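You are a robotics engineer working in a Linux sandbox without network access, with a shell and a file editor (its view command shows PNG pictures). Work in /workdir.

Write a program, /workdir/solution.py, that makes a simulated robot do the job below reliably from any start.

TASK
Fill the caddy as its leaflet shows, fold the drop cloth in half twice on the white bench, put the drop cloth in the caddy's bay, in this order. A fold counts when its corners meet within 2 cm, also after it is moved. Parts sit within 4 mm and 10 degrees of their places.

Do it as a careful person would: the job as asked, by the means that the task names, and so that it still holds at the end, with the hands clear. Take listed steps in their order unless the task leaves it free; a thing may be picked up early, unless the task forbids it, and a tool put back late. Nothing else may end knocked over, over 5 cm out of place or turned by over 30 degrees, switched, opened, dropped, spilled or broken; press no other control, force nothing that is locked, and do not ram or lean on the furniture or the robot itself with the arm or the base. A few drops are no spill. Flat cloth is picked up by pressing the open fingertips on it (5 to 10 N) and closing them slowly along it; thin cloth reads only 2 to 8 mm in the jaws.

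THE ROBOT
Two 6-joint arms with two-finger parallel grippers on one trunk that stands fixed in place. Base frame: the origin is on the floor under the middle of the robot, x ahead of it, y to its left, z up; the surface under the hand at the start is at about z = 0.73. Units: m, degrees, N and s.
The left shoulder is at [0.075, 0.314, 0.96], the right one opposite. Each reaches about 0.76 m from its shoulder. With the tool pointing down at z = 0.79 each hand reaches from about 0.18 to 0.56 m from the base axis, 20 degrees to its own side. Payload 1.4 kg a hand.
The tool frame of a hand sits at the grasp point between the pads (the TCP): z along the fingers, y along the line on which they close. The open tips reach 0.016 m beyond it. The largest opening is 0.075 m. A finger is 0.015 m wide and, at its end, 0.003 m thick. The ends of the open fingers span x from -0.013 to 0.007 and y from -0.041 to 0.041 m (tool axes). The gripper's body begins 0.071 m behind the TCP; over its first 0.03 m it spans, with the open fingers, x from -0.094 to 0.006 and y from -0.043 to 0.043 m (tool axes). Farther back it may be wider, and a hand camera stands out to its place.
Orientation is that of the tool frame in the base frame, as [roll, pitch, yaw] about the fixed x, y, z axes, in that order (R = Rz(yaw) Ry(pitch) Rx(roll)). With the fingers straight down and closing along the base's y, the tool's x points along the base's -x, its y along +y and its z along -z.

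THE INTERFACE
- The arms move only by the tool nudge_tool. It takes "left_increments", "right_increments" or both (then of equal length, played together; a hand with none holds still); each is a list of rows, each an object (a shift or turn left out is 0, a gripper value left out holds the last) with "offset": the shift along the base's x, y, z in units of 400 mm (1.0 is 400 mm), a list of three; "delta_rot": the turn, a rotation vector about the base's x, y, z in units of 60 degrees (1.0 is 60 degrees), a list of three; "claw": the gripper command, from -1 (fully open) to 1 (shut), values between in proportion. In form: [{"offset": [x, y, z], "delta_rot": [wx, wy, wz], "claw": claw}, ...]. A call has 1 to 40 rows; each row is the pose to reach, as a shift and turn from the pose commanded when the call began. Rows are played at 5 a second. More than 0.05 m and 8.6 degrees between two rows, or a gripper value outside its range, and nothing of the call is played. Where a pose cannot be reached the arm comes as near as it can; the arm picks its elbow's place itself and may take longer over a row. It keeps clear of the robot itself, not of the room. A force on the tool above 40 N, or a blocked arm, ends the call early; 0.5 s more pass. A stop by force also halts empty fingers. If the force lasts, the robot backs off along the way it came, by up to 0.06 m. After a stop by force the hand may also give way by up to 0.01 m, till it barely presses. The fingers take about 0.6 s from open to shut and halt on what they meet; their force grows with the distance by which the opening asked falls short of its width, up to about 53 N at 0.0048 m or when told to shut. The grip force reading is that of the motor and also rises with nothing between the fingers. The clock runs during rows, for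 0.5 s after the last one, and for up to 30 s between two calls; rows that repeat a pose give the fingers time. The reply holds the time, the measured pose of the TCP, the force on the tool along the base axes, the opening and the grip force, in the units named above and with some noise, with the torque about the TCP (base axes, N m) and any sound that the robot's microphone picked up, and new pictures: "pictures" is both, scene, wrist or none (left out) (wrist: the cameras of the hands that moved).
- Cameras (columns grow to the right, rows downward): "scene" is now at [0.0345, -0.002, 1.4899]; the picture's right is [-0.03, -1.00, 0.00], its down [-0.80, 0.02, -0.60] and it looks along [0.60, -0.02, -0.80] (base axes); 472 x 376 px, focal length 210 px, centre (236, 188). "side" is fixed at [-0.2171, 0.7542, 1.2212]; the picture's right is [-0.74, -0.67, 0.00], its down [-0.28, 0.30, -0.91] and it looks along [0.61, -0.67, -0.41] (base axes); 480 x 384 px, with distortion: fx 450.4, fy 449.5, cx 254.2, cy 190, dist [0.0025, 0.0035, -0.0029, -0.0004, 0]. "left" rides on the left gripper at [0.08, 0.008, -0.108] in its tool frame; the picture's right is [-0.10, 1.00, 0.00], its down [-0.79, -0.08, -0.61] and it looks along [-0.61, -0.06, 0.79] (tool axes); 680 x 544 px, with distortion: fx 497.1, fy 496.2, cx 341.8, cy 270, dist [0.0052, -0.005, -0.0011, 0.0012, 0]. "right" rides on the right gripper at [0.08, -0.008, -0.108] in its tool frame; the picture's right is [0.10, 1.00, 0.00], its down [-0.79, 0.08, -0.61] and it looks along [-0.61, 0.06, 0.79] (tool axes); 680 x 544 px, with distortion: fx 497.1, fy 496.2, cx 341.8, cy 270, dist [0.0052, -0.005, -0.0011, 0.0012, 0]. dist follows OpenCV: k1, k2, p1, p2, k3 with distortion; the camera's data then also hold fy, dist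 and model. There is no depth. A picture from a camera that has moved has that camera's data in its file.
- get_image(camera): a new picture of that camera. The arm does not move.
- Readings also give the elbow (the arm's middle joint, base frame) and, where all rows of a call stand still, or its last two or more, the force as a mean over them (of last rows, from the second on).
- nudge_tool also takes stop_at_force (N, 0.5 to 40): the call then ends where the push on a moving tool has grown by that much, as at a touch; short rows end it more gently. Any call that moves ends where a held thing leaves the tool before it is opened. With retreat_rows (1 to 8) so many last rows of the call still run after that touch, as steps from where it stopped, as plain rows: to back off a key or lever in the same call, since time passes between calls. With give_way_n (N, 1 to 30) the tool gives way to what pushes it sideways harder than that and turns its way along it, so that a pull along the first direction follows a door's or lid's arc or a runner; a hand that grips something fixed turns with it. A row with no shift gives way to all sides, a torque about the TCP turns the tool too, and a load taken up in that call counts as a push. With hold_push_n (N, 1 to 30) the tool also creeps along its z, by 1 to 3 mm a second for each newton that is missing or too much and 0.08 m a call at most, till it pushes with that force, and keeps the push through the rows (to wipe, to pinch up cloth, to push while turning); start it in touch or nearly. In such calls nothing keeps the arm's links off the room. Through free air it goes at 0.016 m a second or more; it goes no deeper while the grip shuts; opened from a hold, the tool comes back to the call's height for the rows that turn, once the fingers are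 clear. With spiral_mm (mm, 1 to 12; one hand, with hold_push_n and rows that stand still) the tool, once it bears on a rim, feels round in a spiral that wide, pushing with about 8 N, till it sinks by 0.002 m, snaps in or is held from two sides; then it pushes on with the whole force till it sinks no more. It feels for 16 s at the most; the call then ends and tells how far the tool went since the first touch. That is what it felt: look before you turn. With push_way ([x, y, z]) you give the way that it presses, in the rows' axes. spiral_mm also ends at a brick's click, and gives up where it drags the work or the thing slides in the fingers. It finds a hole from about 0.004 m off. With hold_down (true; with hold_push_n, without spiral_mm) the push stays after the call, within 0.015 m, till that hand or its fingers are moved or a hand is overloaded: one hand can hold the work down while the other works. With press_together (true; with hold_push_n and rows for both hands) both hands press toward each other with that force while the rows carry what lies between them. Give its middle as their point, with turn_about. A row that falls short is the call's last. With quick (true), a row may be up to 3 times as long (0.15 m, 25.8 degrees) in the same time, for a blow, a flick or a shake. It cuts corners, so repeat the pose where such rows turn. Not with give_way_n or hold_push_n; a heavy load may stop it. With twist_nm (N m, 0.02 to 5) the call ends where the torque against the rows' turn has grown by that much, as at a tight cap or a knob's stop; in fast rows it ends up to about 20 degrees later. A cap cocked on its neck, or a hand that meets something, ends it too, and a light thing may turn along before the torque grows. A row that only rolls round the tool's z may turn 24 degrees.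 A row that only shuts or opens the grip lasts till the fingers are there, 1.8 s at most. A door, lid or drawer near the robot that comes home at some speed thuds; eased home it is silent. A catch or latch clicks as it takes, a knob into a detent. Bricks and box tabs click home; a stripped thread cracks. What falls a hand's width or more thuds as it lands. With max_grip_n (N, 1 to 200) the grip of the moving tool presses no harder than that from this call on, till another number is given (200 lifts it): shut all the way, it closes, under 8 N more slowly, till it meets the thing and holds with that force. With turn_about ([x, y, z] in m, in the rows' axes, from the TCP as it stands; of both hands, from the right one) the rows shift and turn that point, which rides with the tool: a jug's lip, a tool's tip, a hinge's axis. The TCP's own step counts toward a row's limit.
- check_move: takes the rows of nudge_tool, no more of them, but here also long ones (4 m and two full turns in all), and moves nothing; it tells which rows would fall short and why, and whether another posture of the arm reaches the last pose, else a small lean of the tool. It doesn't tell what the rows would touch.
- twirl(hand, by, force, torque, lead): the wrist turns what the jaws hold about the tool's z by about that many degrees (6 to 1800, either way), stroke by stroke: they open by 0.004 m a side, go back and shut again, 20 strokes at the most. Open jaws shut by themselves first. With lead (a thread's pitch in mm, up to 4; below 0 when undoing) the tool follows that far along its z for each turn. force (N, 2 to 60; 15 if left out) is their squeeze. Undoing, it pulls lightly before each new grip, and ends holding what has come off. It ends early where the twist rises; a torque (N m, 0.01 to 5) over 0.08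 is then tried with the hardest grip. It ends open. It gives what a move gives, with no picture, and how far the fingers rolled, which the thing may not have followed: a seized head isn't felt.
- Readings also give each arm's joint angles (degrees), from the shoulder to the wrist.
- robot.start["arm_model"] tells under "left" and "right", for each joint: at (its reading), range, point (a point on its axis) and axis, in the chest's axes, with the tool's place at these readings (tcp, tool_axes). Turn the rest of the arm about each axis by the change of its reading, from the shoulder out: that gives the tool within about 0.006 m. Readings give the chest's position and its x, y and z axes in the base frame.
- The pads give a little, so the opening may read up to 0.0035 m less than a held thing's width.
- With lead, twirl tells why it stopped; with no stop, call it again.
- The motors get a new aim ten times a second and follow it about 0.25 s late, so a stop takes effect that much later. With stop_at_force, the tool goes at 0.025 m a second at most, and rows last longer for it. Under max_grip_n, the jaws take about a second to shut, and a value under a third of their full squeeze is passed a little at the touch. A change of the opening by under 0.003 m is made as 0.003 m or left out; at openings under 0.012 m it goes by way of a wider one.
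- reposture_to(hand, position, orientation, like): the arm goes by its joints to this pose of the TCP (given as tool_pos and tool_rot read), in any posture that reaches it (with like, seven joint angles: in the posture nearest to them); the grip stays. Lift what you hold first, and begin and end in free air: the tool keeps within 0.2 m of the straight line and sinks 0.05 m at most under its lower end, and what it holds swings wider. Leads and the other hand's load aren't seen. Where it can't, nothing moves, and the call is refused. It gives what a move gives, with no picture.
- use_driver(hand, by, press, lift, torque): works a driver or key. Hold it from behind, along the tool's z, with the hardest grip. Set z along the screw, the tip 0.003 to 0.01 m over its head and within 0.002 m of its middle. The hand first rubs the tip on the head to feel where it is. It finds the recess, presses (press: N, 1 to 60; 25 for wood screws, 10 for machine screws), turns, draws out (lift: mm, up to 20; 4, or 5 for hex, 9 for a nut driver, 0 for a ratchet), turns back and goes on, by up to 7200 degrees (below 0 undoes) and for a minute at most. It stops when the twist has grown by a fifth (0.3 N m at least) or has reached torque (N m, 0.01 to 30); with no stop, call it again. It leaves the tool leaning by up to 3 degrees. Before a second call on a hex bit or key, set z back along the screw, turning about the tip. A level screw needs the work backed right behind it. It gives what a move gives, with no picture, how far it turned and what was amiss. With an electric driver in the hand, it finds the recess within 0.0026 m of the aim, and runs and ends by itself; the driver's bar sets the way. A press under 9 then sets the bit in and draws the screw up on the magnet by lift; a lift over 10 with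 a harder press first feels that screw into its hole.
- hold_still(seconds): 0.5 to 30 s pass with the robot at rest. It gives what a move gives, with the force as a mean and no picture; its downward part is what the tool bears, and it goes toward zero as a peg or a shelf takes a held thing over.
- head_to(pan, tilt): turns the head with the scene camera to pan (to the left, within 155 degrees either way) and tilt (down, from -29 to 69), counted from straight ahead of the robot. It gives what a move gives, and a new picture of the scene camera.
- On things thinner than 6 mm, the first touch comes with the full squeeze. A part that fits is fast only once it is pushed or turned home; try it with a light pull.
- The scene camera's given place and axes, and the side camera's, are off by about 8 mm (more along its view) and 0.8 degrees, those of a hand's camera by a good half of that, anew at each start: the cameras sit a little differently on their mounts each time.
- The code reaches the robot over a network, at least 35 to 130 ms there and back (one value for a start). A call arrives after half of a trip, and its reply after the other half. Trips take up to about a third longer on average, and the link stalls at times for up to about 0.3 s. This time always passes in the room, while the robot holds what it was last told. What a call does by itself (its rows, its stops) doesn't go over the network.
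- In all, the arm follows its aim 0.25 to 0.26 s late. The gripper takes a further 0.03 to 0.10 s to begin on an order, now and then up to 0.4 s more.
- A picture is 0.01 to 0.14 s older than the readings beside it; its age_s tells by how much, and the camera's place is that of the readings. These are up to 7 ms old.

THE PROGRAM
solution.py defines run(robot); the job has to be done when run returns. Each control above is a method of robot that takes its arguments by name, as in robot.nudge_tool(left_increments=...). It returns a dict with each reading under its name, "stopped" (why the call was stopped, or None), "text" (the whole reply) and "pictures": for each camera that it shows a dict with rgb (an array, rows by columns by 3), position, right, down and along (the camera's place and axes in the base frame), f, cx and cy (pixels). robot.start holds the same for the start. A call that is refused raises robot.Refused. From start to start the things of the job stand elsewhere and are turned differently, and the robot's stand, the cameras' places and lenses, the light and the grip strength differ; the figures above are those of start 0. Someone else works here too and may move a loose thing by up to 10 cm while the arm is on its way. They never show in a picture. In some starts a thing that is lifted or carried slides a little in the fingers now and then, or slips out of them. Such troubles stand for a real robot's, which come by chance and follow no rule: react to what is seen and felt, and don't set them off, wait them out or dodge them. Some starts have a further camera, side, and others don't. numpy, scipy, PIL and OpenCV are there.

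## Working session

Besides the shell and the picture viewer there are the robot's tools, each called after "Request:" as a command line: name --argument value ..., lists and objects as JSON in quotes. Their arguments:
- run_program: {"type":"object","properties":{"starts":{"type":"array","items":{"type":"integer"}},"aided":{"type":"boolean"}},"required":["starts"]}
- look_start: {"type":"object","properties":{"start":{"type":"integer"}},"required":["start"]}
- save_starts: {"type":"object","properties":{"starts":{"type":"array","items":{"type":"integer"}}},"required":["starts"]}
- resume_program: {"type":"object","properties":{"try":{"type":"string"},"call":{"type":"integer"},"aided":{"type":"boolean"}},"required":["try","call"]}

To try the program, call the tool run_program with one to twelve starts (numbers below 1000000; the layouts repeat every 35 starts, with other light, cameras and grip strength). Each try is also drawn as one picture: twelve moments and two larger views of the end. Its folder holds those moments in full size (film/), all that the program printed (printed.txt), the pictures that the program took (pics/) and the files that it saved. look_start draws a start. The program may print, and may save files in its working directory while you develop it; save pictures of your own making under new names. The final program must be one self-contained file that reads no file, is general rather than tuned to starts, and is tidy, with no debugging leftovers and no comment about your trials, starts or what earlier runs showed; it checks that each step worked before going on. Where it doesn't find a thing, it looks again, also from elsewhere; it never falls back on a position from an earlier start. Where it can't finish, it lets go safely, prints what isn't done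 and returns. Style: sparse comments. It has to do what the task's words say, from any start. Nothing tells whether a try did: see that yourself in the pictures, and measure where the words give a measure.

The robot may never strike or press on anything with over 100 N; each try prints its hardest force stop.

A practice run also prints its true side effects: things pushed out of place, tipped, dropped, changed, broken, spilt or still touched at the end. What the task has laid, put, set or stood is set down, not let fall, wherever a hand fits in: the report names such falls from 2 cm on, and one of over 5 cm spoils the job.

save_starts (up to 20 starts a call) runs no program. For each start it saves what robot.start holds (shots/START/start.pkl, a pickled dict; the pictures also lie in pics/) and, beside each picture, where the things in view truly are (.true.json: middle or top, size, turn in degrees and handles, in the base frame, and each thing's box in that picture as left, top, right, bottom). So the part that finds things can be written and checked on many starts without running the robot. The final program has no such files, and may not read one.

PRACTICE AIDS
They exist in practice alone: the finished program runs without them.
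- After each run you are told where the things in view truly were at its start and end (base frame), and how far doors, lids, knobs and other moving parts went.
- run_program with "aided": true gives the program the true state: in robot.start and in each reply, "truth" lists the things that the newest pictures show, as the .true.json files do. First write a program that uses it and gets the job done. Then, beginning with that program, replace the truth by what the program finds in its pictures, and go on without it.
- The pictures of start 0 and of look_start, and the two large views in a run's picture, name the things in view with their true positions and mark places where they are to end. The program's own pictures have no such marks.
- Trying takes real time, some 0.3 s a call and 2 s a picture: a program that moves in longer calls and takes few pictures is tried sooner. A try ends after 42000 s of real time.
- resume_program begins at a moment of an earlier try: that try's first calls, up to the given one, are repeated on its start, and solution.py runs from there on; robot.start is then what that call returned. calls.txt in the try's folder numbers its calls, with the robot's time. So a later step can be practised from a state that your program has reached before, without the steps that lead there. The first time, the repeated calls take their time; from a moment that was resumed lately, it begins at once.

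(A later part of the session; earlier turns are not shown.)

```bash
cd /workdir && cat src/f_hands.py src/p_cloth.py; cat dev/report.py
```

```text
class Worker(Body):
    """Moves about the bench and looks at it."""

    def __init__(self, robot):
        super().__init__(robot)
        self.world = None

    def picture(self, arm):
        """What the arm's camera shows now."""
        pictures = self.reply.get('pictures') or {}
        if arm.name not in pictures:
            pictures = self.robot.get_image(camera=arm.name)['pictures']
        return View(pictures[arm.name], arm).hide_gripper()

    def parking(self, arm):
        out = radians(72) * arm.side
        return at_height(arm.base + 0.33 * level(out), 0.98), hand_frame(out, 0.1)

    def route(self, arm, pose, load=None, start=None):
        """The lowest joint path to the pose that keeps clear of everything."""
        spheres = hand_spheres(max(arm.opening, arm.width))
        spheres = spheres if load is None else np.vstack([spheres, load.spheres()])
        skip = () if load is None else (load.name,)
        start = arm.q if start is None else start
        ends = arm.pose(start), pose
        best = -1, None
        for z in np.arange(min(ends[0][0][2], pose[0][2]), 1.02, 0.025):
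            over = [arm.raised(p, R, z) for p, R in ends]
            try:
                rise = arm.line(over[:1], start)
                across = arm.arc(over[1], rise[-1])
                path = np.vstack([rise, across, arm.line([pose], across[-1])])
            except Trouble:
                continue
            p, R = arm.pose(path)
            wanted = np.minimum(0.02, 0.25 * np.minimum(norm(p - p[0], axis=1), norm(p - p[-1], axis=1)))
            margins = self.world.clearance(spheres, p, R, skip) - wanted, 4 * (trunk_clearance(arm, spheres, p, R) - 0.4 * wanted)
            margin = min(m.min() - min(0, m[0], m[-1]) for m in margins)
            best = max(best, (margin, path), key=lambda option: option[0])
            if margin >= -0.001:
                break
        if best[0] < -0.015:
            raise Trouble(f'no free way for the {arm.name} hand')
        return best[1]

    def detour(self, arm, pose, other):
        """A joint path to the pose that also keeps clear of the other arm."""
        best = -1, None
        for back in (0, 0.09, 0.18, 0.24):
            via = pose[0] + back * (0.3 * UP - level(bearing(pose[0] - arm.base))), pose[1]
            if trunk_clearance(arm, hand_spheres(OPEN), *via) < 0.012:
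                via = pose[0] + back * (0.3 * UP + arm.side * NORTH), pose[1]
            with suppress(Trouble):
                path = self.route(arm, via)
                path = np.vstack([path, arm.line([pose], path[-1])])
                best = max(best, (arms_gap({arm: path, other: other.q}, 0.05).min(), path), key=lambda option: option[0])
            if best[0] > 0.018:
                break
        log('   GAPS sidle %.3f back %.2f' % (best[0], back))  #D
        if best[0] < 0.005:
            raise Trouble(f'the {other.name} arm is in the way')
        return best[1]

    def travel(self, goals, load=None, speed=1.0, stay=False, **options):
        """An idle arm makes way, unless it holds something or is to stay."""
        paths = {arm: self.route(arm, pose, load) for arm, pose in goals.items()}
        for idle in set(self.arms) - set(goals):
            if stay or idle.opening == 0:
                paths = {arm: self.detour(arm, pose, idle) for arm, pose in goals.items()}
            elif arms_gap({**paths, idle: idle.q}, OPEN).min() < 0.06:
                self.move({idle: self.route(idle, self.parking(idle))})
        self.move(paths, speed, **options)
        for arm, (p, _) in goals.items():
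            if norm(arm.pose()[0] - p) > 0.03:
                raise Blocked(f'the {arm.name} hand was stopped on its way')

    def park(self, *arms):
        away = {arm: self.parking(arm) for arm in arms if norm(arm.pose()[0] - self.parking(arm)[0]) > 0.05}
        if away:
            self.travel(away)

    def viewpoint(self, arm, target, distance, swing, pitch, lowest=0.9, row=130):
        """The usable pose nearest to one that shows target in that row, swing degrees off the arm's direction."""
        swings, pitches, distances = (a.ravel() for a in np.meshgrid(
            np.arange(-60, 61, 15), np.arange(-25, 46, 10), np.arange(-0.09, 0.16, 0.03)))
        R = hand_frame(bearing(target - arm.base) + radians(swing + swings), radians(pitches))
        ray = R @ arm.eye[1] @ unit(np.array([0, (row - 270) / 497, 1]))
        p = target - ray * (distance + distances)[:, None] - R @ arm.eye[0]
        cost = np.abs(swings) / 30 + np.abs(pitches - pitch) / 20 + np.abs(distances) / 0.05
        cost += 100 * ((arm.slack(p, R) < 0.08) | (p[:, 2] < lowest) | (trunk_clearance(arm, hand_spheres(OPEN), p, R) < 0.02))
        cost += 100 * (self.world.clearance(hand_spheres(OPEN), p, R) < 0.03) + 100 * (np.abs(bearing(p - arm.base)) > 1.6)
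        best = cost.argmin()
        return (p[best], R[best]) if cost[best] < 100 else None

    def overview(self):
        """Rough places of caddy, board and cloth from the head camera."""
        self.move({arm: arm.arc(self.parking(arm)) for arm in self.arms}, openings={arm: OPEN for arm in self.arms})
        for pan, tilt in ((0, 56), (-12, 50), (12, 62)):
            view = View(self.call('head_to', pan=pan, tilt=tilt)['pictures']['scene'])
            found = [find_landmark(Caddy([0.47, -0.35, 0]), view, radians(np.arange(0, 360, 6))),
                     find_landmark(Board([0.42, 0.28, 0]), view, radians(np.arange(-180, 0, 6))),
                     find_landmark(Sheet([0.45, 0.05, 0]), view, radians(np.arange(-24, 25, 4)))]
            if min(share for _, share in found) > 0.35:
                return World(*(mark for mark, _ in found), self.arms)
        raise Trouble('caddy, board and cloth were not all found')

    def look_down(self):
        """Pictures of the landmarks from high up and from many sides, with the postures."""
        world = self.world
        holes, board, sheet = world.caddy.world([0, -0.12, 0.02]), world.board.frame[0], world.sheet
        wishes = {self.left: [(board + [-0.06, 0, 0], 0.42, 0, -15), (board + [-0.14, 0.02, 0], 0.36, 10, -25),
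                              (board + [0.03, 0.03, 0], 0.36, 50, -5), (board + [0.17, 0.02, 0], 0.36, 0, -15),
                              (board + [0.13, 0, 0], 0.32, -50, 5), (board + [0.1, -0.03, 0], 0.3, 30, 25),
                              (sheet.world([0.08, 0.05, 0]), 0.34, 0, 25), (sheet.world([-0.13, 0.12, 0]), 0.33, -30, 5)],
                  self.right: [(holes, 0.36, 0, -5), (holes, 0.26, -45, 5), (holes, 0.22, 0, 35), (holes, 0.24, 45, 15),
                               (sheet.world([-0.1, -0.08, 0]), 0.33, 20, 5), (sheet.world([0.1, -0.08, 0]), 0.32, -20, 25),
                               (holes, 0.2, 15, -15), (world.caddy.frame[0], 0.36, -15, 15)]}
        shots = {arm: [] for arm in self.arms}
        for pair in zip(*wishes.values()):
            goals = {arm: self.viewpoint(arm, *wish) or self.parking(arm) for arm, wish in zip(wishes, pair)}
            if goals[self.left][0][1] - goals[self.right][0][1] < 0.25:
                goals[self.right] = self.parking(self.right)
            self.move({arm: arm.arc(pose) for arm, pose in goals.items()}, rest=1, pictures='wrist')
            for arm in goals:
                shots[arm].append((self.reply['pictures'][arm.name], arm.q))
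        return shots

    def look_across(self):
        """Low pictures from where each arm reaches over to the other's side."""
        world, views = self.world, []
        for arm, mark in ((self.right, world.board), (self.left, world.caddy)):
            for x, y, pitch, swing in ((0.3, 0.02, 0.4, 0.4), (0.35, 0.08, 0.6, 0)):
                p = np.array([x, 0.5 * world.sheet.place[1] - 0.02 - y * arm.side, 0.875])
                heading = bearing(p - arm.base)
                heading += np.clip(wrap(bearing(mark.frame[0] - p) - heading), -swing, swing)
                with suppress(Trouble):
                    self.travel({arm: (p, hand_frame(heading, pitch))}, rest=1, pictures='wrist')
                    views.append(self.picture(arm))
        return views

    def refine(self, sightings, views):
        """Adjust all to these sightings, and then to ever closer ones in the views."""
        world = self.world
        for scale in (20, 6, 2):
            adjust(sightings, self.arms, world.landmarks, scale)
        for reach in (5, 3, 2):
            sightings = [s for view in views for s in sight(view, world.landmarks, reach)]
            adjust(sightings, self.arms, world.landmarks, reach / 4)
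        world.parts = {i: world.brush_at_home(i) for i in range(3)}
        return sightings

    def survey(self):
        """Calibrate both arms on the landmarks. Gives the left hand's pictures from above."""
        world, views, sightings = self.world, [], []
        for (arm, shots), mark in zip(self.look_down().items(), (world.board, world.caddy)):
            if not calibrate_eye(arm, [picture for picture, _ in shots]):
                raise Trouble(f'the {arm.name} camera does not show its fingers')
            own = [View(picture, arm, q).hide_gripper() for picture, q in shots]
            if calibrate_arm(arm, own, mark) < 150:
                raise Trouble(f'the {arm.name} camera does not show its landmark')
            sheet = sweep(world.sheet, own, 0.04, 0.004, radians(np.arange(-4, 5)), 4)[0][1]
            sightings += [s for view in own for s in sight(view, [mark])]
            sightings += [(view, world.sheet, *rest) for view in own for _, _, *rest in sight(view, [sheet], 5)]
            views += own
        sightings = self.refine(sightings, views)
        low = [view for view in self.look_across() if lock_on(view, world.landmarks, 35)]
        log('low views', len(low))  #D
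        self.refine(sightings + [s for view in low for s in sight(view, world.landmarks)], views + low)
        return [view for view in views if view.arm is self.left]


# ------------------------------------------------------ hands for the cloth

TIP = np.array([0.001, 0, 0.0145])


def attitude(heading, lean, towards=None):
    """A hand's heading, and the level vector by which its fingers lean."""
    heading = np.asarray(heading)
    return np.concatenate([heading[..., None], lean * level(heading if towards is None else towards)[..., :2]], -1)


def attitude_of(R):
    lean = np.arccos(-R[2, 2]) * unit(R[:2, 2])
    return np.r_[bearing(-turn([-lean[1], lean[0], 0]) @ R[:, 0]), lean]


def tip_pose(tips, attitudes):
    """Tool poses whose fingertips rest on these points."""
    heading, x, y = np.moveaxis(attitudes, -1, 0)
    R = turn(np.stack([y, -x, 0 * x], -1)) @ hand_frame(heading, 0)
    return tips - R @ TIP + UP * 0.0055 * np.abs(R[..., 2, :1]), R


def unwound(arm, point, heading):
    """The heading, within half a turn of the arm's direction to the point."""
    outward = bearing(point - arm.base)
    return outward + wrap(heading - outward)


def present(arm):
    """Where the fingertips are, and the hand's attitude."""
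    p, R = arm.pose()
    heading, *lean = attitude_of(R)
    return p + R @ TIP, np.r_[unwound(arm, p, heading), lean]


def shortfalls(world, arm, pose, width):
    """By how much the joints' play and the room round hand and wrist fall short of what is wanted, in metres."""
    q, spheres = arm.joints(*pose), hand_spheres(width)
    spheres = spheres[spheres[:, 2] < -0.01]
    centres, radii = arm_spheres(arm.chain(q), width)
    return [*(0.1 * (0.16 - margins(q))).T, 0.016 - trunk_clearance(arm, spheres, *pose), 0.018 - world.clearance(spheres, *pose),
            0.012 - (world.distance(centres[:, WRIST_SPHERES]) - radii[WRIST_SPHERES]).min(-1)]


def fit_attitudes(world, tips, wishes, weights, width, even=()):
    """Hand poses along the ways of the fingertips, with attitudes as near to the wishes as reach and room allow.

    The arms in even keep both fingertips at one height. Also gives the worst shortfall.
    """
    arms, wish = list(tips), np.array(list(wishes.values()))

    def judge(x):
        changes = (x - 10).reshape(wish.shape)
        poses = {arm: tip_pose(np.array(tips[arm]), attitudes) for arm, attitudes in zip(arms, wish + changes)}
        lacks = [lack for arm in arms for lack in shortfalls(world, arm, poses[arm], width)]
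        postures = {arm: arm.q for arm in world.arms if arm.opening == 0} | {arm: arm.joints(*poses[arm]) for arm in arms}
        if len(postures) > 1:
            lacks.append(0.025 - arms_gap(postures, width))
        return changes, poses, np.maximum(lacks, 0)

    def residuals(x):
        changes, poses, lacks = judge(x)
        slopes = [30 * poses[arm][1][:, 2, 1] for arm in even]
        bends = 2 * np.diff(changes, axis=1, prepend=changes[:, :1])
        return np.vstack([150 * lacks, *slopes, *(changes * weights).mT, *bends.mT]).T.ravel()

    # The unknowns are kept away from zero because the solver's steps are relative.
    x, count = np.full(wish.size, 10.0), wish.shape[1]
    near = np.eye(count) + np.eye(count, k=-1)
    pattern = np.tile(np.kron(near, np.ones((len(residuals(x)) // count, 3))), len(arms))
    fits = []
    for nudges in np.random.default_rng(0).uniform(-0.1, 0.1, (5, len(arms), 1, 3)) * np.arange(5)[:, None, None, None]:
        fits.append(least_squares(residuals, x + np.repeat(nudges, count, 1).ravel(), jac_sparsity=pattern,
                                  bounds=(8.9, 11.1), diff_step=1e-3, max_nfev=40, ftol=1e-3))
        changes, poses, lacks = judge(min(fits, key=lambda fit: fit.cost).x)
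        if lacks.max() < 0.004:
            break
    log('   GAPS %.3f' % lacks.max(), np.unravel_index(lacks.argmax(), lacks.shape) if lacks.max() > .004 else '', ' | '.join(' '.join('%d/%d' % (np.degrees(d[0]), np.degrees(norm(d[1:]))) for d in (c[-1:] if count < 5 else c[[3, 6, 9, -1]])) for c in changes))  #D
    return poses, lacks.max()


def first_site(world):
    """Where the cloth is to lie after the first fold: aslant, between caddy and board."""
    caddy = world.caddy.world([(x, y, 0) for x in (-0.105, 0.105) for y in (-0.188, 0.188)])[:, 1].max()
    board = world.board.world([(x, y, 0) for x in (-0.075, 0.075) for y in (-0.145, 0.145)])[:, 1].min()
    middle = np.array([max(0.405, world.sheet.place[0] - 0.075), max(min(0, board - 0.18), caddy + 0.19), 0])
    way = radians(-50)
    return Half([*(middle - 0.1 * level(way))[:2], way])


def second_site(world, right):
    """Where the cloth is to lie after the second fold, so that the right hand gets at its crease and its corners."""
    x, y, yaw = (a.ravel() for a in np.meshgrid(np.arange(0.31, 0.38, 0.015), np.arange(-0.105, 0.12, 0.015), radians(np.arange(-45, 1, 7.5))))

    def at(along, across, height=0):
        return np.c_[x, y, 0 * x + BENCH + height] + along * level(yaw) + across * level(yaw + pi / 2)

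    def lack(tips, heading, lean, towards, width):
        pose = tip_pose(tips, attitude(yaw + radians(heading), radians(lean), yaw + radians(towards)))
        return np.maximum(np.max(shortfalls(world, right, pose, width), 0), 0)

    ground = np.array([at(along, across) for along in np.linspace(-0.01, 0.21, 9) for across in np.linspace(-0.05, 0.155, 9)])
    _, _, board, caddy = world.regions(ground)
    cost = 6 * board.mean(0) + 20 * caddy.mean(0) + 150 * np.maximum(0, 0.012 - world.distance(ground + 0.03 * UP).min(0))
    cost += 100 * np.maximum(0, world.sheet.place[0] - 0.225 - ground[..., 0].min(0))
    cost += np.min([100 * lack(at(0.168, 0.128, 0.009), heading, lean, 60, 0) + lean / 40 + (180 - heading) / 60
                    for heading in (165, 145, 125) for lean in (0, 15, 30, 40)], 0)
    cost += 100 * np.maximum(lack(at(0.03, 0.02, 0.016), 35, 42, 35, 0.07), lack(at(0, 0, 0.04), 35, 42, 35, 0.07))
    best = np.argmin(cost + 2 * np.abs(yaw - radians(-10)) + 10 * np.abs(x - 0.34) + 10 * np.maximum(0, -0.05 - y))
    log('   GAPS SITE %.3f %.3f %.0f cost %.2f' % (x[best], y[best], np.degrees(yaw[best]), cost[best]))  #D
    return Quarter([x[best], y[best], yaw[best]])
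ints = lambda a: str((1000 * np.asarray(a)).round().astype(int).tolist()).replace(' ', '')
tenths = lambda a: str((1000 * np.asarray(a)).round(1).tolist()).replace(' ', '')
def spread(c): return round(1000 * max(norm(p - q) for p in c for q in c))
def true_corners(w, cams=None):
    "corners in the program's frame, or None without aid"
    if not w.robot.truth or isinstance(w.robot, Fake): return None
    for c in cams or (('side',) if 'side' in w.robot.start['pictures'] else ('scene',)):
        w.robot.get_image(camera=c)
    return w.mine(np.array(w.robot.truth['drop cloth']['own_corners']))
def report(w, tag, *a):
    t = '%d t%.0f' % (w.robot.n, w.reply['time'])
    if tag == 'over':
        log('  ', t, 'over', [tenths((present(h)[0] - s) @ np.c_[level(x[0]), level(x[0] + pi / 2), UP]) for h, (s, x) in a[0].items()])
        if len(a[0]) == 1 and w.robot.truth and not isinstance(w.robot, Fake): w.robot.get_image(camera=next(iter(a[0])).name)
        return
    if tag == 'set':
        h, mark, seen, spot = a
        return log('   >>', t, 'set', h.name[0], 'seen', None if seen is None else tenths(seen - spot), 'read', tenths(mark.local(present(h)[0]) - spot), 'F %.0f w %.1f' % (h.force[2], 1000 * h.width))
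    if tag in ('led', 'bench', 'again', 'pinched') and w.robot.truth and not isinstance(w.robot, Fake): w.robot.get_image(camera='left')
    if tag == 'carried' and a[0] not in (3, 11, 12): return
    if tag == 'located' and w.robot.truth and not isinstance(w.robot, Fake): c = w.mine(np.array(w.robot.truth['drop cloth']['own_corners']))
    else: c = true_corners(w)
    widths = 'w ' + tenths([h.width for h in w.arms])
    if tag == 'located': w.mark = a[0]; widths = '%s %s share %.2f' % (type(a[0]).__name__, a[0].place, a[1])
    if c is None: return log('   >>', t, tag, widths)
    if tag == 'located':
        loc = w.mark.local(c); kind = type(w.mark)
        if kind is Sheet: loc -= np.array([[-1, 1, 0], [-1, -1, 0], [1, -1, 0], [1, 1, 0]]) * [*Sheet.HALF, 0]
        if kind is Half: loc -= np.array([[0, 1, 0], [0, -1, 0], [0, -1, 0], [0, 1, 0]]) * [*Sheet.HALF, 0]
        log('   >>', t, tag, widths, tenths(loc[:, :2]), spread(c) if kind is Quarter else ''); w.before = c
    elif tag in ('pinched', 'led'):
        log('   >>', t, tag, widths, 'moved', ints((c - w.before) @ w.mark.frame[1][:, :2])); w.before = c
    elif tag == 'corners':
        log('   >>', t, tag, a[0], widths, spread(c), ints((c - present(w.right)[0]) @ w.right.pose()[1])); w.robot.get_image(camera='right')
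    elif tag == 'bay':
        log('   >>', t, 'BAY', spread(c), ints(w.world.caddy.local(c) - [0, .055, 0]))
    else:
        log('   >>', t, tag, a[0] if a else '', widths, spread(c), ints(c - c.mean(0)), 'z', ints(c[:, 2].min() - BENCH))
def gauge_on(w):
    if not w.robot.truth: return
    oc = np.array(w.first_truth['drop cloth']['own_corners']); true = Sheet([*oc.mean(0)[:2], bearing(oc[3] + oc[2] - oc[0] - oc[1])]); sh = Sheet(w.world.sheet.place)
    w.mine = lambda p: sh.world(true.local(np.array(p)))
```

```bash
cd /workdir && cat src/b_arm.py; sed -n 1,60p src/a_base.py
```

```text
class Arm:
    """One arm: its calibration, and commands that lead each joint by its friction lag."""

    def __init__(self, name, start):
        self.name = name
        self.side = 1 if name == 'left' else -1
        self.base = np.array([0.06, 0.3 * self.side, 0])
        self.offsets, self.shift, self.tilt = np.zeros(6), np.zeros(3), np.zeros(3)
        self.read(start)
        self.aim = self.q.copy()
        self.opening = OPEN
        self.lag = np.stack([np.zeros(6), radians([0.25, 1.1, 0.8, 0.6, 0.7, 0.7])], 1)
        self.lag_cov = np.tile(np.diag(radians([0.3, 0.25]) ** 2), (6, 1, 1))
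        camera = start['pictures'][name]
        p, R = forward(self.base, self.q)[:2]
        self.eye = R.T @ (camera['position'] - p), R.T @ camera_axes(camera)
        self.attempt, self.failures, self.shyness = None, [], 0

    @contextmanager
    def wary(self):
        """If the step fails, keep away from the pose that was attempted, and from the trunk if the arm was stopped."""
        try:
            yield
        except Trouble as trouble:
            log('TROUBLE', trouble)  #D
            self.failures.append(self.attempt)
            self.shyness += 0.005 * isinstance(trouble, Blocked)

    def take_heart(self):
        self.failures, self.shyness = [], 0

    def read(self, reply):
        R = Rotation.from_euler('xyz', reply[self.name + '_tool_rot'], degrees=True).as_matrix()
        self.q = inverse(self.base, np.array(reply[self.name + '_tool_pos']), R)
        self.width = reply[self.name + '_width']
        self.force = np.array(reply[self.name + '_contact_force'])

    @property
    def mount(self):
        """The shift and turn by which the whole arm is off."""
        pivot, R = self.base + 0.96 * UP, turn(self.tilt + [0.002 * self.side, -0.015, 0])
        return pivot - R @ pivot + self.shift, R

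    def chain(self, q=None):
        """Like forward, but as the arm truly stands."""
        origin, M = self.mount
        p, R, points, axes = forward(self.base, (self.q if q is None else q) + self.offsets)
        return p @ M.T + origin, M @ R, points @ M.T + origin, axes @ M.T

    def pose(self, q=None):
        return self.chain(q)[:2]

    def joints(self, p, R):
        origin, M = self.mount
        return inverse(self.base, (p - origin) @ M, M.T @ R) - self.offsets

    def slack(self, p, R):
        """How far the joints stay from their limits, in radians; negative out of reach."""
        return margins(self.joints(p, R)).min(-1)

    def jacobian(self, point):
        """How a point that rides with the tool moves with each joint."""
        _, _, origins, axes = self.chain()
        return np.cross(axes, point - origins).T

    def raised(self, p, R, z):
        """The pose lifted to at least that height, and drawn in as far as the reach demands."""
        if z <= p[2]:
            return p, R
        points = at_height(p, z) - np.outer(np.arange(0, 0.15, 0.005), level(bearing(p - self.base)))
        return points[np.argmax(self.slack(points, R) > 0.03)], R

    def line(self, poses, start=None):
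        """Joint path along straight lines through the poses."""
        q = self.q if start is None else start
        path, (p0, R0) = [q[None]], self.pose(q)
        for p, R in poses:
            w = turn_of(R @ R0.T)
            t = np.linspace(0, 1, 2 + int(max(norm(p - p0) / 0.01, norm(w) / 0.04)))[1:, None]
            path.append(self.joints(p0 + t * (p - p0), turn(t * w) @ R0))
            p0, R0 = p, R
        return self.checked(np.vstack(path))

    def arc(self, pose, start=None):
        """Joint path that turns all joints evenly."""
        q, goal = self.q if start is None else start, self.joints(*pose)
        return self.checked(np.linspace(q, goal, 2 + int(np.abs(goal - q).max() / 0.03)))

    def checked(self, path):
        if (margins(path[1:]) + [0, 0, 0.2, 0, 0, 0]).min() < -0.07:
            raise Trouble(f'the {self.name} hand cannot reach')
        return path

    def effort(self, path):
        """Progress along a joint path, in rows at full speed."""
        p, R = forward(self.base, path)[:2]
        shifts, turns = norm(np.diff(p, axis=0), axis=1), norm(turn_of(R[1:] @ R[:-1].mT), axis=1)
        return np.r_[0, np.cumsum(np.maximum(shifts / 0.04, turns / 0.125) + 1e-6)]

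    def lead(self, path):
        """Commands that drag the joints along the path."""
        middle, half = self.lag.T
        aims, aim, q = [], self.aim, self.q
        for goal in path:
            moving = np.abs(goal - q) > 0.08 * half + radians(0.02)
            aim = np.where(moving, goal + middle + half * np.sign(goal - q), aim)
            q = np.where(moving, goal, q)
            aims.append(np.clip(aim, JOINT_LOW, JOINT_HIGH))
        return aims

    def pushing(self, force):
        """The command with which the fingertips press with this force where they are."""
        p, R, origins, axes = forward(self.base, self.q + self.offsets)
        give = np.cross(axes, p + 0.014 * R[:, 2] - origins) @ force / STIFFNESS
        middle, half = self.lag.T
        return self.q + middle + give + np.clip(give, -half, half)

    def learn(self, before, aims):
        """Update each joint's dead band from the lag that is left after a free move."""
        middle, half = self.lag.T
        if np.abs(self.aim - self.q - middle).max() > radians(5):
            return
        q, way = before, np.zeros(6)
        for aim in aims:
            dragged = np.clip(q, aim - middle - half, aim - middle + half)
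            way = np.where(np.abs(dragged - q) > 1e-4, np.sign(dragged - q), way)
            q = dragged
        for j in np.flatnonzero(way):
            h = np.array([1, way[j]])
            travel = min(np.abs(self.q - before).max(), 0.5)
            cov = self.lag_cov[j] + np.diag(radians([0.3, 0.15]) ** 2) * (travel + 0.02)
            gain = cov @ h / (h @ cov @ h + radians(0.15) ** 2)
            self.lag[j] += gain * (self.aim[j] - self.q[j] - h @ self.lag[j])
            self.lag_cov[j] = cov - np.outer(gain, h @ cov)
        self.lag[:, 1] = np.clip(self.lag[:, 1], radians(0.1), radians(2))
        self.lag[:, 0] = np.clip(self.lag[:, 0], *(self.aim - self.q + np.outer([-1.2, 1.2], self.lag[:, 1])))

    def forget_aim(self):
        """The robot has reset its command to about where the arm is."""
        self.aim = self.q.copy()
        self.lag[:, 0] = 0
        self.lag_cov[:] = np.diag(radians([0.6, 0.1]) ** 2)


def camera_axes(picture):
    u, _, vt = np.linalg.svd(np.c_[picture['right'], picture['down'], picture['along']])
    return u @ vt


class Body:
    """Plays joint paths on the robot."""

    def __init__(self, robot):
        self.robot = robot
        self.left, self.right = self.arms = Arm('left', robot.start), Arm('right', robot.start)
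        self.reply = robot.start

    def call(self, control, **arguments):
        self.reply = getattr(self.robot, control)(**arguments)
        for arm in self.arms:
            arm.read(self.reply)
        return self.reply

    def send(self, aims, openings=None, **options):
        """One call through the commanded joint angles; steps that are too long are split."""
        poses = {arm: [forward(arm.base, q)[:2] for q in [arm.aim, *aims[arm]]] for arm in aims}
        count = len(next(iter(aims.values())))
        widths = {arm: np.r_[arm.opening, np.broadcast_to((openings or {}).get(arm, arm.opening), count)] for arm in aims}
        rows = {arm: [] for arm in aims}
        for i in range(count):
            steps = {arm: (way[i + 1][0] - way[i][0], turn_of(way[i + 1][1] @ way[i][1].T)) for arm, way in poses.items()}
            parts = 1 + int(max(max(norm(d) / 0.049, norm(w) / 0.147) for d, w in steps.values()))
            for arm, (d, w) in steps.items():
                p, R = poses[arm][i]
                rows[arm] += [(p + t * d, turn(t * w) @ R, widths[arm][i + 1]) for t in np.arange(1, parts + 1) / parts]
        origin = {arm: poses[arm][0] for arm in aims}
        total = len(next(iter(rows.values())))
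        for first in range(0, total, 40):
            arguments = dict(options)
            if first + 40 < total:
                arguments.pop('pictures', None)
            for arm in aims:
                p0, R0 = origin[arm]
                arguments[arm.name + '_increments'] = [
                    {'offset': ((p - p0) / 0.4).tolist(), 'delta_rot': (turn_of(R @ R0.T) * 3 / pi).tolist(),
                     'claw': float(np.clip(1 - 2 * width / OPEN, -1, 1))} for p, R, width in rows[arm][first:first + 40]]
                origin[arm] = rows[arm][first:first + 40][-1][:2]
            reply = self.call('nudge_tool', **arguments)
            short = [arm for arm in aims if reply['stopped'] or f'{arm.name} hand out of reach' in reply['text']]
            for arm in aims:
                arm.aim, arm.opening = aims[arm][-1], widths[arm][-1]
            for arm in short:
                arm.forget_aim()
            if short:
                return False
        return True

    def move(self, paths, speed=1.0, openings=None, free=True, rest=0, **options):
        """Run joint paths together, easing in and out. False if the robot stopped short."""
        efforts = {arm: arm.effort(path) for arm, path in paths.items()}
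        length = max(effort[-1] for effort in efforts.values()) / speed
        pace = [1.0]
        while sum(pace) < length:
            i = np.arange(len(pace) + 1)
            pace = np.minimum(1, np.minimum(0.5 * (i + 1), 0.25 * 2.0 ** i[::-1]))
        t = np.r_[np.cumsum(pace) / sum(pace), np.ones(rest)]
        before = {arm: arm.q for arm in paths}
        aims = {arm: arm.lead(np.stack([np.interp(t * efforts[arm][-1], efforts[arm], joint) for joint in path.T], 1))
                for arm, path in paths.items()}
        done = self.send(aims, openings, **options)
        if done and free:
            for arm in paths:
                arm.learn(before[arm], aims[arm])
        return done

    def reach(self, goals, within=0.002, tries=3, speed=0.5, **options):
        """Straight to the goal poses, then correct what is left."""
        for _ in range(tries):
            if not self.move({arm: arm.line([pose]) for arm, pose in goals.items()}, speed, **options):
                return False
            goals = {arm: (p, R) for arm, (p, R) in goals.items()
                     if norm(arm.pose()[0] - p) > within or norm(turn_of(arm.pose()[1] @ R.T)) > 10 * within}
            if not goals:
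                break
        return True

    def inch(self, arm, *steps, free=True, **options):
        """Turn a few joints by these steps in turn, while their friction holds the others."""
        middle, half = arm.lag.T
        before, q, aims = arm.q, arm.q, []
        for step in steps:
            rows = 2 + int(np.abs(step).max() / 0.015)
            aims += list(q + middle + half * np.sign(step) + np.outer(np.arange(1, rows + 1) / rows, step))
            q = q + step
        done = self.send({arm: aims + aims[-1:]}, **options)
        if done and free:
            arm.learn(before, aims)
        return done

    def ease(self, *arms):
        """Stop pushing, without moving."""
        return self.send({arm: [arm.q + arm.lag[:, 0]] * 2 for arm in arms})

    def grip(self, openings, rows=1, **options):
        """Change the openings evenly over some rows while the arms stand still."""
        ramps = {arm: np.linspace(min(arm.opening, arm.width) if width < arm.width else arm.width, width, rows + 1)[1:]
                 for arm, width in openings.items()}
        return self.send({arm: [arm.aim] * rows for arm in openings}, ramps, **options)
"""Fill the paint caddy, fold the drop cloth twice and lay it in the caddy's bay."""
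from contextlib import contextmanager, suppress
from copy import copy
from functools import cache, reduce
from itertools import chain
from typing import NamedTuple

import cv2
import numpy as np
from numpy import cos, pi, radians, sin
from numpy.linalg import norm
from scipy import ndimage
from scipy.optimize import least_squares
from scipy.spatial.transform import Rotation

BENCH = 0.73
EAST, NORTH, UP = np.eye(3)
OPEN = 0.075


class Trouble(Exception):
    """A step could not be done."""


class Blocked(Trouble):
    """The arm did not get where it was sent."""


class Dropped(Exception):
    """What the hand held is gone."""


# ---------------------------------------------------------------- geometry

def turn(vector):
    return Rotation.from_rotvec(vector).as_matrix()


def turn_of(matrix):
    return Rotation.from_matrix(matrix).as_rotvec()


def about(axis, angle):
    angle = np.asarray(angle)[..., None, None]
    cross = np.cross(np.eye(3), axis)
    return np.eye(3) + sin(angle) * cross + (1 - cos(angle)) * (cross @ cross)


def unit(v):
    return v / np.maximum(norm(v, axis=-1, keepdims=True), 1e-12)


def level(angle):
    """Horizontal unit vectors."""
    return np.stack([cos(angle), sin(angle), np.zeros_like(angle)], -1)


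def bearing(v):
    return np.arctan2(v[..., 1], v[..., 0])
```

```bash
cd /workdir && for s in 1 2 5 13; do echo == $s; grep -E ">>|Error|Trouble:|Blocked:" runs/032_start$s/log.txt | sed -n '/located Half/,$p'; done
```

```text
== 1
   >> 43 t80 located Half [ 0.3561  0.0738 -0.9165] share 0.87 [[2.0,1.4],[4.3,-2.3],[7.5,-4.7],[4.5,-1.9]] 
   >> 51 t97 set l seen [6.7,-10.4,2.4] read [2.2,0.5,2.3] F 11 w 37.8
   >> 51 t97 set r seen [-5.2,0.3,2.0] read [0.9,0.6,-0.2] F 11 w 44.2
   >> 58 t105 set l seen [6.3,12.5,2.4] read [-5.2,10.4,2.0] F 11 w 37.8
   >> 58 t105 set r seen [-1.5,-1.8,2.4] read [5.5,-1.6,-0.1] F 13 w 44.2
   >> 65 t114 set l seen [-6.4,-2.3,2.6] read [-10.1,-1.2,1.8] F 11 w 37.8
   >> 65 t114 set r seen [-0.5,0.8,2.7] read [6.9,-0.0,0.0] F 14 w 44.2
   >> 70 t120 set l seen [4.2,3.2,2.4] read [-6.7,-0.7,1.8] F 12 w 37.8
   >> 77 t127 set l seen [-6.9,-7.3,2.6] read [-10.0,-2.5,1.4] F 12 w 37.8
   >> 84 t135 set l seen [-0.9,0.9,2.6] read [-5.6,2.4,1.8] F 12 w 37.8
   >> 87 t139 led w [37.8,30.4] moved [[4,1],[8,1],[7,1],[3,0]]
   >> 92 t143 set l seen [-4.3,-9.7,2.5] read [-5.5,1.9,2.1] F 12 w 37.8
   >> 97 t151 pinched w [3.8,1.9] moved [[-3,-17],[-9,34],[-7,22],[-2,-14]]
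   >> 100 t156 carried 3 w [3.8,1.9] 24 [[9,3,-4],[-8,-1,13],[-3,-5,-4],[3,3,-5]] z 10
   >> 104 t168 carried 12 w [3.5,1.9] 19 [[1,7,-3],[-4,9,2],[2,-9,3],[1,-7,-3]] z 1
   >> 109 t176 bench  w [40.3,24.0] 19 [[2,7,-3],[-4,9,2],[2,-9,3],[1,-8,-3]] z 1
   >> 114 t180 again  w [31.7,24.0] 19 [[2,7,-3],[-4,9,2],[2,-9,3],[1,-8,-3]] z 1
   >> 117 t186 located Quarter [ 0.3465 -0.0403 -0.1681] share 0.67 [[7.4,2.6],[1.1,3.5],[10.1,-13.2],[9.0,-12.3]] 19
== 2
   >> 40 t76 located Half [ 0.3691  0.0818 -0.9921] share 0.92 [[4.0,1.0],[7.7,1.7],[12.4,-0.2],[13.8,-0.5]] 
   >> 48 t92 set l seen [3.9,12.7,2.6] read [2.9,2.0,1.9] F 12 w 40.9
   >> 48 t92 set r seen [-7.8,-2.9,2.0] read [1.3,0.3,-0.4] F 11 w 44.2
   >> 55 t100 set l seen [-1.8,2.2,2.5] read [-2.8,-9.7,1.8] F 11 w 40.9
   >> 55 t100 set r seen [-1.1,-0.8,2.1] read [9.9,1.7,-0.5] F 12 w 44.2
   >> 62 t108 set l seen [-2.7,-25.0,2.4] read [-2.4,-14.2,1.5] F 13 w 40.9
   >> 69 t116 set l seen [-0.2,10.6,2.4] read [-1.0,2.7,1.7] F 12 w 40.9
   >> 74 t122 set l seen [0.5,-14.4,2.5] read [0.1,-2.6,1.5] F 12 w 40.9
   >> 81 t129 set l seen [1.4,16.6,2.5] read [0.8,6.8,1.6] F 12 w 40.9
   >> 84 t134 led w [40.9,30.8] moved [[4,1],[7,-2],[7,-2],[2,1]]
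   >> 91 t139 set l seen [-2.5,0.3,2.3] read [-0.6,-4.2,1.5] F 12 w 40.9
   >> 94 t149 pinched w [2.2,2.5] moved [[-11,-35],[-7,22],[2,6],[8,-3]]
   >> 97 t154 carried 3 w [2.2,2.5] 133 [[-11,26,5],[-49,9,25],[-17,-38,-14],[78,3,-15]] z 1
   >> 101 t164 carried 12 w [2.0,2.5] 97 [[-40,13,-1],[-36,14,2],[21,-59,2],[54,32,-1]] z 1
   >> 106 t172 bench  w [40.0,24.4] 97 [[-40,13,-1],[-37,14,1],[21,-59,2],[55,32,-1]] z 1
   >> 111 t175 again  w [31.4,24.4] 97 [[-40,13,-1],[-37,14,1],[21,-59,2],[55,32,-1]] z 1
   >> 114 t181 located Quarter [ 0.3471 -0.0012 -0.2786] share 0.90 [[0.3,4.0],[2.9,5.8],[78.2,-48.2],[86.4,48.0]] 97
== 5
   >> 33 t67 located Half [ 0.3494  0.1269 -0.9041] share 0.89 [[1.6,0.5],[4.4,-2.0],[8.2,-3.7],[6.0,-0.4]] 
   >> 41 t84 set l seen [10.4,2.8,2.4] read [0.6,1.3,1.5] F 12 w 38.0
   >> 41 t84 set r seen [-6.1,4.4,2.0] read [2.1,-0.1,-1.7] F 10 w 44.2
   >> 48 t91 set l seen [-0.2,2.0,2.4] read [-8.7,-0.9,1.4] F 11 w 38.0
   >> 48 t91 set r seen [0.1,3.0,2.1] read [9.2,-1.8,-1.2] F 10 w 44.2
   >> 55 t99 set l seen [-1.0,-0.6,2.4] read [-7.9,-3.2,1.4] F 8 w 38.0
   >> 55 t99 set r seen [0.4,-4.4,2.7] read [7.8,-8.3,-1.5] F 12 w 44.2
   >> 62 t107 set r seen [0.3,-2.0,2.5] read [8.4,-5.7,-1.5] F 10 w 44.2
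   >> 69 t115 set r seen [0.4,-1.4,2.5] read [6.9,-5.3,-1.8] F 12 w 44.2
   >> 72 t119 led w [38.0,21.1] moved [[12,2],[10,2],[8,2],[9,2]]
   >> 77 t123 set l seen [-14.0,-0.1,2.6] read [-9.1,-3.4,1.0] F 12 w 38.0
   >> 80 t128 pinched w [0.0,3.0] moved [[-1,-9],[-4,9],[-4,7],[2,-9]]
<run_path>.Trouble: the fingers get no hold of the cloth
== 13
   >> 34 t78 located Half [ 0.3482  0.1951 -0.9072] share 0.91 [[1.2,1.6],[3.8,-1.5],[7.4,-1.8],[7.8,0.3]] 
   >> 42 t94 set l seen [4.5,-0.8,2.5] read [0.9,0.2,-0.0] F 11 w 43.5
   >> 42 t94 set r seen [-3.4,3.7,2.2] read [1.3,3.0,-1.0] F 10 w 44.2
   >> 49 t102 set r seen [-2.9,-5.2,2.1] read [3.4,-6.9,-1.6] F 12 w 44.2
   >> 56 t110 set r seen [2.6,0.3,2.1] read [8.5,-1.4,-1.8] F 13 w 44.2
   >> 59 t113 led w [43.7,31.2] moved [[6,1],[4,1],[4,0],[4,1]]
   >> 64 t117 set l seen [0.0,7.4,2.6] read [-0.8,-0.6,-0.0] F 10 w 43.7
   >> 67 t126 pinched w [4.0,4.7] moved [[-5,-19],[-5,33],[-4,19],[-7,-19]]
   >> 70 t131 carried 3 w [4.0,4.7] 21 [[6,8,-2],[-7,-2,12],[-5,-7,-6],[5,1,-5]] z 16
   >> 74 t142 carried 12 w [4.0,5.0] 16 [[0,1,-3],[-3,8,2],[0,-8,3],[4,-2,-2]] z 1
   >> 79 t150 bench  w [40.0,24.0] 15 [[0,2,-3],[-4,8,2],[-1,-7,3],[4,-2,-2]] z 1
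   >> 84 t153 again  w [31.5,24.0] 15 [[0,2,-3],[-4,8,2],[-1,-7,3],[4,-2,-2]] z 1
   >> 87 t158 located Quarter [ 0.3344  0.0542 -0.1898] share 0.79 [[6.1,0.6],[1.0,5.7],[6.8,-8.5],[10.8,-2.6]] 15
```

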